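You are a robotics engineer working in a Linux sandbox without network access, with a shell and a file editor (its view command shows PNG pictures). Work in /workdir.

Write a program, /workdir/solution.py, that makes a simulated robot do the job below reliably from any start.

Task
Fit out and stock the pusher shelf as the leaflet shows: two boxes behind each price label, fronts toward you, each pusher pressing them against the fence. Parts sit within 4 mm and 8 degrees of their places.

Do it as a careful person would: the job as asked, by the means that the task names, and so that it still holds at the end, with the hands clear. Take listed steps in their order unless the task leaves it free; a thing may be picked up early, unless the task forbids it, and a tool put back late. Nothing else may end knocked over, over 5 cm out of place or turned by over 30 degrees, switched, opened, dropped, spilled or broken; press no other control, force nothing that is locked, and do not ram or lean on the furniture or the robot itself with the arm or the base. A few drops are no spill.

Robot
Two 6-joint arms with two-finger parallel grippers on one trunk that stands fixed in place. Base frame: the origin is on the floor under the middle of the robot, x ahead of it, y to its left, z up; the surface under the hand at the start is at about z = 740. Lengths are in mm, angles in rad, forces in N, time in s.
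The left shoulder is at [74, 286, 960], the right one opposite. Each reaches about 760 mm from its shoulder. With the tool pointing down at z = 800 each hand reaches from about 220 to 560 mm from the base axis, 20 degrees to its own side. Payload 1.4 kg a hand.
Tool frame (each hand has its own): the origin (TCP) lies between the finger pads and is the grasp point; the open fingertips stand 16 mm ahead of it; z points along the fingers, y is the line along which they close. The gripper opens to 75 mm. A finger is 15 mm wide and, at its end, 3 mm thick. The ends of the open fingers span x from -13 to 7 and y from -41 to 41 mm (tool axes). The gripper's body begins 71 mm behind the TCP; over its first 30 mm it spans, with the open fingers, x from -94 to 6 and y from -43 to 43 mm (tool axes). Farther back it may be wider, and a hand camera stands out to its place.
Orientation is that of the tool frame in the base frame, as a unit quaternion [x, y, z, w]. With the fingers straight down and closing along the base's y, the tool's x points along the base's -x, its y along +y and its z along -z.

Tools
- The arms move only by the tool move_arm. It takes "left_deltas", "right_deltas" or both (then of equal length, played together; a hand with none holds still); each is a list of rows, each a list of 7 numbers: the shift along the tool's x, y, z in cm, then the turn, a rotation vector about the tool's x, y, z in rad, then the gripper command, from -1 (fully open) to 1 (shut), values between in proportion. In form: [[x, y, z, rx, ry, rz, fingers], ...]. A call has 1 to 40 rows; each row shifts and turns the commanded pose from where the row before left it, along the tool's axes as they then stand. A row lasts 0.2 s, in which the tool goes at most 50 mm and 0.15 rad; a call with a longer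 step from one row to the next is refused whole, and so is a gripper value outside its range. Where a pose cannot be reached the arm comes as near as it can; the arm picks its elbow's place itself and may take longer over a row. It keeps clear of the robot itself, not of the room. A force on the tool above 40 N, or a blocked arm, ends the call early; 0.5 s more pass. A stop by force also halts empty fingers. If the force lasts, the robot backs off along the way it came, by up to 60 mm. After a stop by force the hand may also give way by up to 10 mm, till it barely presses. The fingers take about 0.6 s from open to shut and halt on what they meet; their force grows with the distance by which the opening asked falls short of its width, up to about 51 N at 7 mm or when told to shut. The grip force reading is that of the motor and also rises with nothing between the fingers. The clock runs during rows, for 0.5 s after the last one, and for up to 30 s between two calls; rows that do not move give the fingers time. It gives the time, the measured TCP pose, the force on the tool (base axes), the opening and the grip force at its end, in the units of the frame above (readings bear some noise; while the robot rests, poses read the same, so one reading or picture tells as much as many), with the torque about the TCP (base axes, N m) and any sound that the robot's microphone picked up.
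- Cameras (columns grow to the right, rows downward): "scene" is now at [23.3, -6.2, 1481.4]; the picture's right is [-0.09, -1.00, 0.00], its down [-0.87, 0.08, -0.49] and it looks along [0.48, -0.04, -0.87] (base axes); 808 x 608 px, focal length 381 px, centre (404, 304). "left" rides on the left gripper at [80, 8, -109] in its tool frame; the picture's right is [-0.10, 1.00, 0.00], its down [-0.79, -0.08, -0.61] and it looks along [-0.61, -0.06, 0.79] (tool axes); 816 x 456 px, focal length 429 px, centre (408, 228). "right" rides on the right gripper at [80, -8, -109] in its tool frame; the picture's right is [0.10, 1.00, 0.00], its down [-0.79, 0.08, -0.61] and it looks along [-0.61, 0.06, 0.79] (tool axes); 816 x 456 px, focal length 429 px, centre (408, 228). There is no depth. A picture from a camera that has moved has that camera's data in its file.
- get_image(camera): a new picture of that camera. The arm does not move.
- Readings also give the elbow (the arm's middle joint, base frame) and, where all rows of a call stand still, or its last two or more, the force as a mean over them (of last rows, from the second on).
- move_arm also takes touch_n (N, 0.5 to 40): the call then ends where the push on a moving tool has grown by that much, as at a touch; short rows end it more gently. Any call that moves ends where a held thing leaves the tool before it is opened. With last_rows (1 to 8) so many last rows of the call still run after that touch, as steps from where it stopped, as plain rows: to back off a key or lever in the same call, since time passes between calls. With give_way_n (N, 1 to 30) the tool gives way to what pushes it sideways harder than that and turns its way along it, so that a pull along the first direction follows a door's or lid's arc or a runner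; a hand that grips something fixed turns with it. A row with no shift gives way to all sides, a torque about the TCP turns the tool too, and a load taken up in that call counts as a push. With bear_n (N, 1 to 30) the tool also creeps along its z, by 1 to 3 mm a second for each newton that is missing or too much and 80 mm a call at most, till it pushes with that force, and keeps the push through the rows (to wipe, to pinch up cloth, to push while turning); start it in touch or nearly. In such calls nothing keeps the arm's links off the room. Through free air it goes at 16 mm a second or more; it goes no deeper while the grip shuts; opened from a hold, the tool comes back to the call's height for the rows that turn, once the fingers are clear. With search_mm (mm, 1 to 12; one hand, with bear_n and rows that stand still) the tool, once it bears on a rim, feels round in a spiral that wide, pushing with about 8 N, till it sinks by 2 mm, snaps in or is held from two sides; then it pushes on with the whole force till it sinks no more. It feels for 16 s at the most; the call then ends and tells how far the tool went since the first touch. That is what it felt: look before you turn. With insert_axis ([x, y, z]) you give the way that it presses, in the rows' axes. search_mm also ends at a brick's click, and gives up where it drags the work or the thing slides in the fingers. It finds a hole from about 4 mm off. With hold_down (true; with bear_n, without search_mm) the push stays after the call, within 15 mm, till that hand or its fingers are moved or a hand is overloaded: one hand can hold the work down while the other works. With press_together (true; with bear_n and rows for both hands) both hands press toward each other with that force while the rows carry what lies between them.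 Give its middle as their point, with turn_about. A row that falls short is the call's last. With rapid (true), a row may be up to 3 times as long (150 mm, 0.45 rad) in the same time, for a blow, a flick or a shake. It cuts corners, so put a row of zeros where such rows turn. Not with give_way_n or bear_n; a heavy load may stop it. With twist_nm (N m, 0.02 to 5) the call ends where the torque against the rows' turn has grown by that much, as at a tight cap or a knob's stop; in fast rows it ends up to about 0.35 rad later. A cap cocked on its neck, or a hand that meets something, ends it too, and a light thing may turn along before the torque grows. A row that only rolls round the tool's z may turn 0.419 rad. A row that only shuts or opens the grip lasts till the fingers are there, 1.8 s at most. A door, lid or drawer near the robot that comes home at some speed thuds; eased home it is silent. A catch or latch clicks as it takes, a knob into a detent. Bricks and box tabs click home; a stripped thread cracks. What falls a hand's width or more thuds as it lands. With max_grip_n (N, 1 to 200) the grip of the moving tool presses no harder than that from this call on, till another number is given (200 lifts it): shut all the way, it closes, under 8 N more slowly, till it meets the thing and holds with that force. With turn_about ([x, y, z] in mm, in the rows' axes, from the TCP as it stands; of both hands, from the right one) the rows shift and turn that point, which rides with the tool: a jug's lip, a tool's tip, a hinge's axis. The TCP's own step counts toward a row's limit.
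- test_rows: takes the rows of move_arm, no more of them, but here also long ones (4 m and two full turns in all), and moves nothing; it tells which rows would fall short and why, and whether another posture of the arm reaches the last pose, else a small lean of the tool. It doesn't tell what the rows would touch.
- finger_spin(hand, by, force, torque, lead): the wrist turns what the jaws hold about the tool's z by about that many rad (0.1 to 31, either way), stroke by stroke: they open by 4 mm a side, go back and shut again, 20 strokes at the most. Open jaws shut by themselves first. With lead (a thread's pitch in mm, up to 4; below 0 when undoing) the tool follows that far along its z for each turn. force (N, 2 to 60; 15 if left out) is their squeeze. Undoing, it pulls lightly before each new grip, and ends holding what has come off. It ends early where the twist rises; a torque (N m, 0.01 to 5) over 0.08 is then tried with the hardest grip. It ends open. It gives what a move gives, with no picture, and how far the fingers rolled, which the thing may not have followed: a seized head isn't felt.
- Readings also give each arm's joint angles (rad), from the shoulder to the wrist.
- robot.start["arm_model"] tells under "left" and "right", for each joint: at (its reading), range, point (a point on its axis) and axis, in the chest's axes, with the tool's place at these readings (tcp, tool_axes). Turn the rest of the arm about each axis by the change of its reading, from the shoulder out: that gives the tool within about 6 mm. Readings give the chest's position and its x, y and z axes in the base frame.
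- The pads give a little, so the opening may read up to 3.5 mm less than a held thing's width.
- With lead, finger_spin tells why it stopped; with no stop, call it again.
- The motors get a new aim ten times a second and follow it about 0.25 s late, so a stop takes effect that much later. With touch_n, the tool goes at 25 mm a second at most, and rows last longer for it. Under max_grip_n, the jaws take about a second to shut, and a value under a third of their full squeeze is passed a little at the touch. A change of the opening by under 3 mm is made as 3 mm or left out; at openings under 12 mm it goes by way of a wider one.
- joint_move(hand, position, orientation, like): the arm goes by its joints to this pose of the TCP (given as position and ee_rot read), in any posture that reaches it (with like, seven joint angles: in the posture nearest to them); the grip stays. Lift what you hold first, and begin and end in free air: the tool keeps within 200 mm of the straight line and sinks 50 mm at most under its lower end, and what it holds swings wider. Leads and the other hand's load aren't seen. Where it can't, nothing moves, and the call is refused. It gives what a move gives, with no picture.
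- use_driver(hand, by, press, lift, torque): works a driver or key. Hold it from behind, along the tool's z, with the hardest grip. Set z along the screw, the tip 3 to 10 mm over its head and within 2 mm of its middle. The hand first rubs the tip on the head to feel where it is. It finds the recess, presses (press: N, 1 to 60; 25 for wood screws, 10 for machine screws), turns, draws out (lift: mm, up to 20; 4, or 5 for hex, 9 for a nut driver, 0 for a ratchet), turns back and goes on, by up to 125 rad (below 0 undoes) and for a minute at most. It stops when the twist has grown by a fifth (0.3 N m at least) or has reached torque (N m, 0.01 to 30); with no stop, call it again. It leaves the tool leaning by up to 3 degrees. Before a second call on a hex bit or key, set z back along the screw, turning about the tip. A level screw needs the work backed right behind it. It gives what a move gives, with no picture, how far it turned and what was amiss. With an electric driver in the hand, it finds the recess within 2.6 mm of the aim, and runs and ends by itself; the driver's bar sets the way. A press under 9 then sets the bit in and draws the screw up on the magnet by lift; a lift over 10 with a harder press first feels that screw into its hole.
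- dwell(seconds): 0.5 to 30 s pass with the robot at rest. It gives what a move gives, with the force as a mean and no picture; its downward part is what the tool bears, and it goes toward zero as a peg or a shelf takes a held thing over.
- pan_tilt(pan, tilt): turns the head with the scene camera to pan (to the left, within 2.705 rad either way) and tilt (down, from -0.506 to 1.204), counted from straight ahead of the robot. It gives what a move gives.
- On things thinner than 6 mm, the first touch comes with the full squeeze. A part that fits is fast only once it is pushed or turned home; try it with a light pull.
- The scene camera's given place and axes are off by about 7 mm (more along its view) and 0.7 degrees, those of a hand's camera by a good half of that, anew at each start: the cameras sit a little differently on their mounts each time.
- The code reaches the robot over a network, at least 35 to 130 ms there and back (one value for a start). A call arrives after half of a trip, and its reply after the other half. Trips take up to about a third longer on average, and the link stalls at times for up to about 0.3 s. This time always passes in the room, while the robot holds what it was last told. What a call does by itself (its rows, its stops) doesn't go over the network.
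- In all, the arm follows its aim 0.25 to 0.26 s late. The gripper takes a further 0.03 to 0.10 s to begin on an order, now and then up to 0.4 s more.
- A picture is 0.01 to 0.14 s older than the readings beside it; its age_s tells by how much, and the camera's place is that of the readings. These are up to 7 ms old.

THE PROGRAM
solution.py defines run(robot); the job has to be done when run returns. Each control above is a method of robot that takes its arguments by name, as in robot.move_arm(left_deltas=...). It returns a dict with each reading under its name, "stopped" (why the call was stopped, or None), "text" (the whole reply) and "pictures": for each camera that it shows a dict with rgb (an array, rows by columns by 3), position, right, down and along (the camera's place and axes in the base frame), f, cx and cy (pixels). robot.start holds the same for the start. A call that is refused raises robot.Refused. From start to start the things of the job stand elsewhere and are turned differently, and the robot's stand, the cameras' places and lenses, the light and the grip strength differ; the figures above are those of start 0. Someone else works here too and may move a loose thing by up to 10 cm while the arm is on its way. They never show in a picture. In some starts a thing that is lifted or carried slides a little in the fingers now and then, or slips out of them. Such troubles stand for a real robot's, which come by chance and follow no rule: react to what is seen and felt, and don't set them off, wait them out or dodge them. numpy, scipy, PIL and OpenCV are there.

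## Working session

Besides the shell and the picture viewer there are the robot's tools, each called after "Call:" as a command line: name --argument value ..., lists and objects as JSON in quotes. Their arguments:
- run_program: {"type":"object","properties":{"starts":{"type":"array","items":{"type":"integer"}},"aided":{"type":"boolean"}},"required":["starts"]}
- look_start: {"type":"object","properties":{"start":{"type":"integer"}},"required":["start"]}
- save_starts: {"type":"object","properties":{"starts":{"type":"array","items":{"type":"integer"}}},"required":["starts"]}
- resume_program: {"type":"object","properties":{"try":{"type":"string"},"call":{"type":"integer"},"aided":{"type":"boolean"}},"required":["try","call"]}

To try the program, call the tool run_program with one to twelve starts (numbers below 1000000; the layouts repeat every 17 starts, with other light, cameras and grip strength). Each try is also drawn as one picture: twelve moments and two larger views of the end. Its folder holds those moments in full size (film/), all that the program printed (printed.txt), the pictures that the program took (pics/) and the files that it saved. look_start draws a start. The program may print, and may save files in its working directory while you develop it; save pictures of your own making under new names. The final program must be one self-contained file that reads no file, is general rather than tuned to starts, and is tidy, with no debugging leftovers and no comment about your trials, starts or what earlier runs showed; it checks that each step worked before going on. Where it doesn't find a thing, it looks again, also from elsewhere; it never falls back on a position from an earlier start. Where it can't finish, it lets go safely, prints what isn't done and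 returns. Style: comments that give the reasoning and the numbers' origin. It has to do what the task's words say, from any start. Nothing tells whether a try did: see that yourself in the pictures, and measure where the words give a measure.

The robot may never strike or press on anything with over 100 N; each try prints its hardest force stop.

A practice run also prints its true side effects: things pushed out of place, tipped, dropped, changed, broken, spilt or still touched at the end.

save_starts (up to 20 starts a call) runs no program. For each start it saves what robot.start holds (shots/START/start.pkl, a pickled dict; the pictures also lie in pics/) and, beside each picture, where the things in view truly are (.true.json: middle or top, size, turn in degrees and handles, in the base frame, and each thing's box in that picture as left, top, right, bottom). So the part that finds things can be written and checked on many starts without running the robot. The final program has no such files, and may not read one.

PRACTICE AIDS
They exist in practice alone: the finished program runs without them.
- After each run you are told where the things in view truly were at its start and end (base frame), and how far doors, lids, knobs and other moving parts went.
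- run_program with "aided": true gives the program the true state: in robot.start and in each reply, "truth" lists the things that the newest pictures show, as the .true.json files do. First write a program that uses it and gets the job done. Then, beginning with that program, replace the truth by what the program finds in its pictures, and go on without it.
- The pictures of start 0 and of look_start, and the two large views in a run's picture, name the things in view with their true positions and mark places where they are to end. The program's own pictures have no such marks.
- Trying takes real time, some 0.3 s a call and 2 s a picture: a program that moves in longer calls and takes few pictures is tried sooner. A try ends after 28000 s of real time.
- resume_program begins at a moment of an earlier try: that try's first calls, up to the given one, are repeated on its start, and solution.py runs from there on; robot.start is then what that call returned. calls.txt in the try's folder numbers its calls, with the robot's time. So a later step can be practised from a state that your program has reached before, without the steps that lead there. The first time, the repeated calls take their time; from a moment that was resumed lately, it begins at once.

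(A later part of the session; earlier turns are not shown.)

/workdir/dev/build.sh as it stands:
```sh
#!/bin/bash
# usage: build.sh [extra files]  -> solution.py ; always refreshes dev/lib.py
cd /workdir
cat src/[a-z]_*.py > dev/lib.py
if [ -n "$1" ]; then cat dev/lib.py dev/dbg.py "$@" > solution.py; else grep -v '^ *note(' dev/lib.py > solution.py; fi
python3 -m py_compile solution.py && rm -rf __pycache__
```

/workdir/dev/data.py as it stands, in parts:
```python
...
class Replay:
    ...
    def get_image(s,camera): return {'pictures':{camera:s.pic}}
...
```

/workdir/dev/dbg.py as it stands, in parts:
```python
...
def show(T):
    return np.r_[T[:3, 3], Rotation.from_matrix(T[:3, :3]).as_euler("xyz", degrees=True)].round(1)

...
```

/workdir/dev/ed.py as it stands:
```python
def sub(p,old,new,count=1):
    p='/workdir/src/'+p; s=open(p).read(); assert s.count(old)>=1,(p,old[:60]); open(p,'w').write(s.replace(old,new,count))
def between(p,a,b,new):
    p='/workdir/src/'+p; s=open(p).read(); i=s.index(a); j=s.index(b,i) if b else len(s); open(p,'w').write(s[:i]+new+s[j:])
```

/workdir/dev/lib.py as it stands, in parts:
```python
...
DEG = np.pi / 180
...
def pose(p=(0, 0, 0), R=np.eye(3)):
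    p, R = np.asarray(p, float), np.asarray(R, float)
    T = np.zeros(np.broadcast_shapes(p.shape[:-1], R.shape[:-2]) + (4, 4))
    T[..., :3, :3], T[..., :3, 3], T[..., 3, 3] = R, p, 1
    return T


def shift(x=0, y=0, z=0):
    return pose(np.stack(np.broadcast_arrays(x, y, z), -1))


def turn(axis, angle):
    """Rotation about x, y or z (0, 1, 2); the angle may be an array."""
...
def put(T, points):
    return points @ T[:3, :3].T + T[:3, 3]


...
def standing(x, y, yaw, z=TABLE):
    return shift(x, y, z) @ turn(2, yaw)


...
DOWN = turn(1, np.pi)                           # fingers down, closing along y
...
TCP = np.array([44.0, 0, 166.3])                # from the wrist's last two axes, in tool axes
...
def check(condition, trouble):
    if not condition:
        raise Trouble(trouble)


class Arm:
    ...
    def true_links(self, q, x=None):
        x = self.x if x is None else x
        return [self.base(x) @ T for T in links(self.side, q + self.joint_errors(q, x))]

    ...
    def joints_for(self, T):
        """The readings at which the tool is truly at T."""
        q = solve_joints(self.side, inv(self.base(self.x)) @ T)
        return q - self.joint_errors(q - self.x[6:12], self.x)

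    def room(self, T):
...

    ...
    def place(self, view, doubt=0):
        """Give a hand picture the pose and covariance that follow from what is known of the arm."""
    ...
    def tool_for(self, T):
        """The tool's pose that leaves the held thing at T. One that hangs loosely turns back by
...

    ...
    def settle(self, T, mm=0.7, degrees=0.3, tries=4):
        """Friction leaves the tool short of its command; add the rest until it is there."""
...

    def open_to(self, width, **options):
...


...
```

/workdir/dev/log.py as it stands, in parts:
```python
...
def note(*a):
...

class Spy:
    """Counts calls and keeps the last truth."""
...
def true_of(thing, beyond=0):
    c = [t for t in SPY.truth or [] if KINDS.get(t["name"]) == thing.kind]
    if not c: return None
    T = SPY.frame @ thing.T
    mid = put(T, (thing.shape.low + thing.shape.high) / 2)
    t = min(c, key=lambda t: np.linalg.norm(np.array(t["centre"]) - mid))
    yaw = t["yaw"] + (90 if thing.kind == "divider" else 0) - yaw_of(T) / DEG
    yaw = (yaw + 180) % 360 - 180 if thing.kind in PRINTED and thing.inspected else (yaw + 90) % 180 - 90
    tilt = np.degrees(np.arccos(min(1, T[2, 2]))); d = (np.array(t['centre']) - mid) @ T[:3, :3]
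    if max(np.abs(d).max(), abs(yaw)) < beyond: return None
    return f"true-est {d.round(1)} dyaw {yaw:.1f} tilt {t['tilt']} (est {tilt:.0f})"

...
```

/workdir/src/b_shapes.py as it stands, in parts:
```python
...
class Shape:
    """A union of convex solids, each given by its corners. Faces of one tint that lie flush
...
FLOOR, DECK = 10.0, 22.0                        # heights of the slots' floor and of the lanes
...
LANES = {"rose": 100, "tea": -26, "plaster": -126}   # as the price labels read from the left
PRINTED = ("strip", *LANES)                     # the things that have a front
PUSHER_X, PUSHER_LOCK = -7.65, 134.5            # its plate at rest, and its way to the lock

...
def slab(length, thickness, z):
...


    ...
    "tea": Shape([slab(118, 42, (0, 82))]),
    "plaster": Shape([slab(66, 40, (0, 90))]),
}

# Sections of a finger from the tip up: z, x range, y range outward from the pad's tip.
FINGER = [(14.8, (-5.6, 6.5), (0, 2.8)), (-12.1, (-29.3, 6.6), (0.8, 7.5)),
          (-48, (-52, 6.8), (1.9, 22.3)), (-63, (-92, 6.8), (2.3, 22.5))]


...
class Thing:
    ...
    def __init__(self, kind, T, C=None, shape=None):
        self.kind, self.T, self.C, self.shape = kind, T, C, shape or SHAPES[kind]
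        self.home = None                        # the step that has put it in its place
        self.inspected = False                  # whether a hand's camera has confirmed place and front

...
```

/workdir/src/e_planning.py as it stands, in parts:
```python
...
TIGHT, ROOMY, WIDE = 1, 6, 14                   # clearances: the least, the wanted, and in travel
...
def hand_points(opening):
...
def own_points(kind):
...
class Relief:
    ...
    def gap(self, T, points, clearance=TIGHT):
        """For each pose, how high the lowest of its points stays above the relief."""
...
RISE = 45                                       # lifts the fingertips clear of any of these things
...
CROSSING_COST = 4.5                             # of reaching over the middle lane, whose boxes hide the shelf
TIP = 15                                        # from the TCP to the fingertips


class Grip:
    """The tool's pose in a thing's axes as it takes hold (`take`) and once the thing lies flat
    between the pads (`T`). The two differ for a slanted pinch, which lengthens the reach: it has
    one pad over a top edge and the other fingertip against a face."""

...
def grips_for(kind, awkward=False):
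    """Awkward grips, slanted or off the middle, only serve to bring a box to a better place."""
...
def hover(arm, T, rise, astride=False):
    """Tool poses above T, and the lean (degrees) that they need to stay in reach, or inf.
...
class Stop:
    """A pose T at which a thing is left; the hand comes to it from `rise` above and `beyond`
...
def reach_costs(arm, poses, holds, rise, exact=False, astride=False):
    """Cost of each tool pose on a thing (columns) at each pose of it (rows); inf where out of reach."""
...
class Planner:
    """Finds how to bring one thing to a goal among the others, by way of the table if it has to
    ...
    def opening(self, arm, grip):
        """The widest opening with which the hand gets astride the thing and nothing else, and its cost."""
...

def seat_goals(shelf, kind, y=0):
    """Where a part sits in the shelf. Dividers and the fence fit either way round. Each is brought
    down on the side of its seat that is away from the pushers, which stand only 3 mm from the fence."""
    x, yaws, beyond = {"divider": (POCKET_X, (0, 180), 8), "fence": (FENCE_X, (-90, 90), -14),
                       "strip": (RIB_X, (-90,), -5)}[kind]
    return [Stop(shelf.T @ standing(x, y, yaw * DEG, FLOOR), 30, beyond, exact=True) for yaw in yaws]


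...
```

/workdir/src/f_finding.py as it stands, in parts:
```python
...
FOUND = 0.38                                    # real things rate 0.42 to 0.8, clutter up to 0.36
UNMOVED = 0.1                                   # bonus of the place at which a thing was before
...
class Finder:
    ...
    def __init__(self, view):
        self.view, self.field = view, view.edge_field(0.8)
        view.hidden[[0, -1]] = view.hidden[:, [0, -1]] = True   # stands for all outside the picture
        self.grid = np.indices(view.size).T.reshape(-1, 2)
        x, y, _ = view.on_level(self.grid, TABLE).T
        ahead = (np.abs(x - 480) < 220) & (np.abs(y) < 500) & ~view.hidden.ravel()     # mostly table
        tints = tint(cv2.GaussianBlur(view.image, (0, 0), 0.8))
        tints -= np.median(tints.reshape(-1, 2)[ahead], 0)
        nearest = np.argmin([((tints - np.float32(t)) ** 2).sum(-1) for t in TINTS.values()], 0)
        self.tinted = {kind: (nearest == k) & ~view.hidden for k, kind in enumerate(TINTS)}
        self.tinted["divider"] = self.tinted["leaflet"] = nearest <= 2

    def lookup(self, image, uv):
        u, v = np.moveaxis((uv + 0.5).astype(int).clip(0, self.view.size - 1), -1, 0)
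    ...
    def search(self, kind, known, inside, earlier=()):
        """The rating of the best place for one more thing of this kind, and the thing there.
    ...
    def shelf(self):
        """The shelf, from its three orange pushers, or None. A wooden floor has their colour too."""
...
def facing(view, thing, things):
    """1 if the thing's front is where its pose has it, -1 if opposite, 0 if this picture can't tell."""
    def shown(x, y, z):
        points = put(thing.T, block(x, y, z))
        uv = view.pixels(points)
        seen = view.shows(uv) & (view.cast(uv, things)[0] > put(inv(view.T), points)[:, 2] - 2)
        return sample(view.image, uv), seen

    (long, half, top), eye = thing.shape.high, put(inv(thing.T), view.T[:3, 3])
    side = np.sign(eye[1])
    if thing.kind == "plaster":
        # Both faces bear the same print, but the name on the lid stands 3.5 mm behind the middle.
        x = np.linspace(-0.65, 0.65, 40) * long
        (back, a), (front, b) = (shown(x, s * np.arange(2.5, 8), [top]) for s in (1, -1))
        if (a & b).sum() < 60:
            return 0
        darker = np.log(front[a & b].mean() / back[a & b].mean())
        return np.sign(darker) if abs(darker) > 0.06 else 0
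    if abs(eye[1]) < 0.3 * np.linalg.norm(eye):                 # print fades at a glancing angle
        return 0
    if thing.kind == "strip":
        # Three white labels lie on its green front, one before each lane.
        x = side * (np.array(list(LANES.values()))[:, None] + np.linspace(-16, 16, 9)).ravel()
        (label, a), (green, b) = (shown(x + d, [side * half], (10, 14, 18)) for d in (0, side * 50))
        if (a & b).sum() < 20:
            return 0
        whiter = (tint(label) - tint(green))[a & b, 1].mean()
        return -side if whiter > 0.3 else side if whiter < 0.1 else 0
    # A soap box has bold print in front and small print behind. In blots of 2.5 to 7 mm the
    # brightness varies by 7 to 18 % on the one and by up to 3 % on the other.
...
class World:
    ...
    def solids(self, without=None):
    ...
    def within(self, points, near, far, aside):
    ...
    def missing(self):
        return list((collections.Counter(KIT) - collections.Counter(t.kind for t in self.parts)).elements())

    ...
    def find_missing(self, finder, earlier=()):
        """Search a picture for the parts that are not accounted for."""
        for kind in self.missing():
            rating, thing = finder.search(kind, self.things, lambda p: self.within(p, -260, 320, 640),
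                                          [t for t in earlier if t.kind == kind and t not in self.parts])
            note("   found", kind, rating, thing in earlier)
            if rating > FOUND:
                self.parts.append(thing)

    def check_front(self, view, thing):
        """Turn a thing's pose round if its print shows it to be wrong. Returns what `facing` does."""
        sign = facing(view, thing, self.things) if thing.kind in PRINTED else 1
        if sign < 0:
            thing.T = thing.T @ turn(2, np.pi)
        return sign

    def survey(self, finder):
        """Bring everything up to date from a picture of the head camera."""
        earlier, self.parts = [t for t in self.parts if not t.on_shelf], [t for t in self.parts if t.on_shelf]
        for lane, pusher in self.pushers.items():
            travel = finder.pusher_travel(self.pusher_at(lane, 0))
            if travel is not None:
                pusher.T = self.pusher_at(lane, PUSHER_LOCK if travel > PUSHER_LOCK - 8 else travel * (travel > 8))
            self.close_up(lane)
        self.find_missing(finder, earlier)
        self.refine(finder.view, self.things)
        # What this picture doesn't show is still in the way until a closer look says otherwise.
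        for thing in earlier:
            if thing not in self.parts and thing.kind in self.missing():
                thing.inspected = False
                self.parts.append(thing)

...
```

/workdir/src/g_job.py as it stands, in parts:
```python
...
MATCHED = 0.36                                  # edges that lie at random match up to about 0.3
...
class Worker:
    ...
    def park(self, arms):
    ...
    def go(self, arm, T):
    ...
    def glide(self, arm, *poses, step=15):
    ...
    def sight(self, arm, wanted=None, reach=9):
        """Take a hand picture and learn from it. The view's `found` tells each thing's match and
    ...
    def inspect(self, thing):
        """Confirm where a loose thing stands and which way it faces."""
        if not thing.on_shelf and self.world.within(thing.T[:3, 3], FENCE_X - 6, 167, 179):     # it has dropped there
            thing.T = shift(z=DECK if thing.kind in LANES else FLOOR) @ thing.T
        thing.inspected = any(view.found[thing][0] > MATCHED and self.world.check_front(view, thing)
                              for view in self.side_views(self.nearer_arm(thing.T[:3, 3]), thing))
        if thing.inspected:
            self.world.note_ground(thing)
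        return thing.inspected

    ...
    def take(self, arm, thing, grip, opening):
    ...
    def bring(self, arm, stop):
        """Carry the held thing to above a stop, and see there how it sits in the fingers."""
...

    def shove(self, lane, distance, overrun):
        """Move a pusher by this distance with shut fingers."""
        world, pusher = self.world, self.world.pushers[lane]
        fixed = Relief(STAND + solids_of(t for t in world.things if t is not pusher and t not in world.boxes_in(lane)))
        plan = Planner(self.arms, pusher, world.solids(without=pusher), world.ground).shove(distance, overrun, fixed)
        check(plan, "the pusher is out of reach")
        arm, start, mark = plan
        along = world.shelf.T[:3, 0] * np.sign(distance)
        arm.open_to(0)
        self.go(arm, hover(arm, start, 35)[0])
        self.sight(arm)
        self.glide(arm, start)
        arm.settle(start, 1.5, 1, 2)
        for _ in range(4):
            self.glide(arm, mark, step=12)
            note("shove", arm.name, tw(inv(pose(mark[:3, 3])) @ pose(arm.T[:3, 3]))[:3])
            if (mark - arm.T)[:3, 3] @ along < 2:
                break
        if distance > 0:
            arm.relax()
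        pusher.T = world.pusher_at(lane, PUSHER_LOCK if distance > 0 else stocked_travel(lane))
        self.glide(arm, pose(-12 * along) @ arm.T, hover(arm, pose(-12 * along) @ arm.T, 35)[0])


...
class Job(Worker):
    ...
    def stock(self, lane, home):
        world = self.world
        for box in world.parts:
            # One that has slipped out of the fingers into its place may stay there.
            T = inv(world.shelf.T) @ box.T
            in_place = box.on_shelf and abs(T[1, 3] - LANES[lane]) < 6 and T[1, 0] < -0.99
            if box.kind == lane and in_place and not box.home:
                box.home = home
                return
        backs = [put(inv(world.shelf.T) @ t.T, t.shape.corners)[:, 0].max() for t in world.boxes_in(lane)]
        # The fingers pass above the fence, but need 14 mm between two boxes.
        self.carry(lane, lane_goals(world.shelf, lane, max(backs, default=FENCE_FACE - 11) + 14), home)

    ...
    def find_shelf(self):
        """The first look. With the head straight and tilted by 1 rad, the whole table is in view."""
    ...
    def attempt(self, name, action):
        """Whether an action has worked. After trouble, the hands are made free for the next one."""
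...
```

```bash
cd /workdir; cat dev/ed.py; python3 - <<'E'
exec(open('dev/ed.py').read())
sub('b_shapes.py','''    "plaster": Shape([slab(66, 40, (0, 90))]),
}
''','''    "plaster": Shape([slab(66, 40, (0, 90))]),
    # A box that has fallen flat lies with its foot toward its -y.
    "fallen rose": Shape([slab(118, 82, (0, 42))]),
    "fallen tea": Shape([slab(118, 82, (0, 42))]),
    "fallen plaster": Shape([slab(66, 90, (0, 40))]),
}
''')
sub('b_shapes.py','''PRINTED = ("strip", *LANES)                     # the things that have a front
''','')
sub('b_shapes.py','''        self.home = None                        # the step''','''        self.item = kind.removeprefix("fallen ")                # what it is, however it lies
        self.home = None                        # the step''')
sub('f_finding.py','''        self.tinted["divider"] = self.tinted["leaflet"] = nearest <= 2
''','''        self.tinted["divider"] = self.tinted["leaflet"] = nearest <= 2
        self.tinted |= {"fallen " + lane: self.tinted[lane] for lane in LANES}
''')
sub('f_finding.py','''    if thing.kind == "plaster":
        # Both faces''','''    if thing.kind in ("divider", "fence"):                      # alike on both sides
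        return 1
    if thing.kind == "plaster":
        # Both faces''')
sub('f_finding.py','''    if thing.kind == "strip":
        # Three white''','''    if thing.kind != thing.item:
        # A box's foot bears a bar code on a white label.
        z = np.linspace(0.2, 0.8, 20) * top
        (label, a), (card, b) = (shown(x, [side * half], z) for x in (np.arange(-20, 21), (3 - long, long - 3)))
        if a.mean() < 0.6 or b.mean() < 0.3:
            return 0
        whiter = np.log(np.percentile(label[a].min(1), 90) / np.percentile(card[b].min(1), 90))
        note("   foot", thing.kind, side, whiter)
        return -side if whiter > 0.12 else side if whiter < 0.06 else 0
    if thing.kind == "strip":
        # Three white''')
sub('f_finding.py','''collections.Counter(t.kind for t in self.parts)''','''collections.Counter(t.item for t in self.parts)''')
between('f_finding.py','''        for kind in self.missing():
            rating, thing = finder.search''','''    def check_front''','''        def search(kind):
            return finder.search(kind, self.things, lambda p: self.within(p, -260, 320, 640),
                                 [t for t in earlier if t.kind == kind and t not in self.parts])

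        for item in self.missing():
            rating, thing = search(item)
            note("   found", item, rating, thing in earlier)
            if item in LANES and (rating < FOUND + UNMOVED or thing not in earlier):
                rating, thing = max((rating, thing), search("fallen " + item), key=lambda rated: rated[0])
                note("   or", thing and thing.kind, rating)
            if rating > FOUND:
                self.parts.append(thing)

''')
sub('f_finding.py','''facing(view, thing, self.things) if thing.kind in PRINTED else 1''','''facing(view, thing, self.things)''')
sub('f_finding.py','''thing not in self.parts and thing.kind in self.missing()''','''thing not in self.parts and thing.item in self.missing()''')
sub('g_job.py','''DECK if thing.kind in LANES else FLOOR''','''DECK if thing.item in LANES else FLOOR''')
sub('e_planning.py','''

def seat_goals(''','''
    def tipping(self):
        """The hand, and its poses in the axes of a fallen box, that tip the box back on its foot,
        or None. The shut fingers lean away from the box and turn their thin side to it."""
        box = self.thing
        lean, aside, roll = np.mgrid[0:41:10, -45:46:15, 0:181:180].reshape(3, -1) * DEG
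        hands = turn(0, lean) @ turn(1, aside) @ turn(2, roll) @ DOWN @ shift(z=-TIP)
        ways = shift(0, box.shape.low[1], box.shape.high[2]) @ shift(0, *np.transpose(TIPPING)) @ hands[:, None]
        T = box.T @ ways
        upright = box.T @ shift(y=box.shape.low[1]) @ turn(0, np.pi / 2) @ shift(y=box.shape.high[1] + 5)
        costs = ((lean / DEG - 25) / 15) ** 2 + 4 * aside ** 2
        costs[self.others.gap(T, hand_points(0), ROOMY).min(1) < 2] = np.inf
        costs = costs + [np.max([reach_costs(arm, T[:, k], [pose()], RISE)[:, 0] for k in range(len(TIPPING))], 0)
                         for arm in self.arms]
        if np.isinf(costs.min()) or self.others.gap(upright, own_points(box.kind)) < 0:
            return None
        arm, k = np.unravel_index(costs.argmin(), costs.shape)
        return self.arms[arm], ways[k]


def seat_goals(''')
sub('e_planning.py','''TIP = 15                                        # from the TCP to the fingertips
''','''TIP = 15                                        # from the TCP to the fingertips

# A fallen box is too wide for the fingers, but a fingertip that presses on the edge above its foot
# and draws outward levers it up. Pressed more than 9 mm from the edge, it slides instead. The way of
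# the tip, inward and up from that edge: on, 6 N deep, out, down past the box's balance, and away.
TIPPING = [(7, 8), (7, -10), (-18, -10), (-21, -30), (-55, -20)]
''')
sub('g_job.py','''    def shove(self, lane, distance, overrun):''','''    def stand_up(self, box):
        """Tip a fallen box back on its foot. The next look round shows how it has ended up."""
        plan = Planner(self.arms, box, self.world.solids(without=box), self.world.ground).tipping()
        check(plan, f"no room to stand the {box.kind} box up")
        arm, way = plan
        note("tipping", arm.name, show(box.T), show(way[0]))
        arm.open_to(0)
        self.go(arm, hover(arm, box.T @ way[0], RISE)[0])
        box.inspected = False
        check(self.sight(arm, box).found[box][0] > MATCHED, f"the {box.kind} box is not where it was")
        self.glide(arm, box.T @ way[0])
        arm.settle(box.T @ way[0])
        self.glide(arm, *box.T @ way[1:], step=4)
        self.glide(arm, hover(arm, arm.T, RISE)[0])

    def shove(self, lane, distance, overrun):''')
sub('g_job.py','''        backs = [put(inv''','''        spare = [t for t in world.parts if t.item == lane and not t.home]
        if all(t.kind != lane for t in spare):
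            return self.stand_up(spare[0])
        backs = [put(inv''')
E
sed -i 's/if thing.kind in PRINTED and thing.inspected/if thing.kind not in ("divider", "fence") and thing.inspected/; s/KINDS.get(t\["name"\]) == thing.kind\]/KINDS.get(t["name"]) == thing.item]/' dev/log.py
grep -n "PRINTED" src/*.py dev/log.py dev/dbg.py
cat > dev/flip.py <<'E'

import random
def truth_near(job, name, point, camera="scene"):
    job.robot.get_image(camera=camera)
    return min((t for t in SPY.truth if t["name"] == name), key=lambda t: np.linalg.norm(np.array(t["centre"][:2]) - point[:2]), default=dict(centre=0, yaw=0, tilt=-1))

def lay(job, box):
    """Let a box go at a tilt, at a random free place. Returns where it should lie."""
    w, kind = job.world, box.kind
    arm = job.arms[0]
    planner = Planner([arm], box, w.solids(without=box), w.ground)
    gs = [g for g in grips_for(kind) if not g.T[0, 1] ** 2 > 0.5]; takes = planner.ways(gs)
    check(takes, "no take")
    T2, H = box.shape.high[1], box.shape.high[2]
    X = w.shelf.T[0, 3]
    for _ in range(4000):
        angle = random.choice((-38, 38)); half = T2 * -np.sign(angle)
        upright = standing(random.uniform(X - 170, 680), random.uniform(0, 470), random.uniform(0, 2 * np.pi))
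        lying = upright @ shift(y=half + np.sign(half) * (H / 2 + 10))
        if planner.others.gap(lying, own_points("fallen " + kind), WIDE) < -1 or planner.others.gap(upright, own_points(kind), WIDE) < -1: continue
        if put(lying, own_points("fallen " + kind))[:, 0].min() < X - 195 or put(upright, own_points(kind))[:, 0].min() < X - 195: continue
        spot = Stop(upright @ shift(y=half, z=2) @ turn(0, angle * DEG) @ shift(y=-half))
        gives = [g for g in planner.ways(gs, [spot]) if arm.room(spot.T @ g[2].T @ shift(z=-50)) > 0.1 and planner.others.gap(spot.T @ g[2].T @ shift(z=np.array([0, -25, -50])), hand_points(60), ROOMY).min() > 3
                 and arm.true_links(arm.joints_for(spot.T @ g[2].T @ shift(z=-50)))[2][1, 3] < 560]
        both = [(a[0] + b[0], *b[1:]) for a in takes for b in gives if a[1:3] == b[1:3]]
        if both: break
    check(both, "nowhere")
    _, _, grip, _ = min(both, key=lambda x: x[0])
    job.source = box.T
    job.take(arm, box, grip, planner.opening(arm, grip)[0]); job.bring(arm, spot)
    job.glide(arm, arm.tool_for(spot.T), step=8); arm.settle(arm.tool_for(spot.T))
    box.T, arm.held, arm.load = upright @ shift(y=half), None, 0
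    arm.open_to(60); job.glide(arm, arm.T @ shift(z=-50), step=8)
    job.park([arm])
    global LAID
    LAID = lying @ turn(2, np.pi * (half < 0))
    print("laid", kind, "front up" if half > 0 else "back up", show(LAID)[[0, 1, 5]])

def run(robot):
    global SPY
    SPY = Spy(robot)
    job = Job(SPY); job.find_shelf(); job.attempt("look", job.look_round)
    w = job.world
    for n in range(7):
        box = random.choice([t for t in w.parts if t.kind in LANES and t.T[0, 3] < 600])
        if not job.attempt("lay", lambda: lay(job, box)):
            job.attempt("look", job.look_round); continue
        for k in range(5):
            if not job.attempt("look", job.look_round): break
            fallen = [t for t in w.parts if t.kind != t.item and t.item == box.item]
            true = [(t["centre"], t["yaw"], t["tilt"]) for t in (job.robot.get_image(camera="scene"), SPY.truth)[1] if t.get("tilt", 0) > 5 and t["name"] != "leaflet"]
            print("  ", SPY.calls, "seen", [show(t.T)[[0, 1, 5]].tolist() for t in fallen], "true", true)
            if not fallen: break
            if not job.attempt("up", lambda: job.stand_up(fallen[0])) and k: break
E
dev/build.sh dev/log.py dev/flip.py
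```

```text
def sub(p,old,new,count=1):
    p='/workdir/src/'+p; s=open(p).read(); assert s.count(old)>=1,(p,old[:60]); open(p,'w').write(s.replace(old,new,count))
def between(p,a,b,new):
    p='/workdir/src/'+p; s=open(p).read(); i=s.index(a); j=s.index(b,i) if b else len(s); open(p,'w').write(s[:i]+new+s[j:])
```

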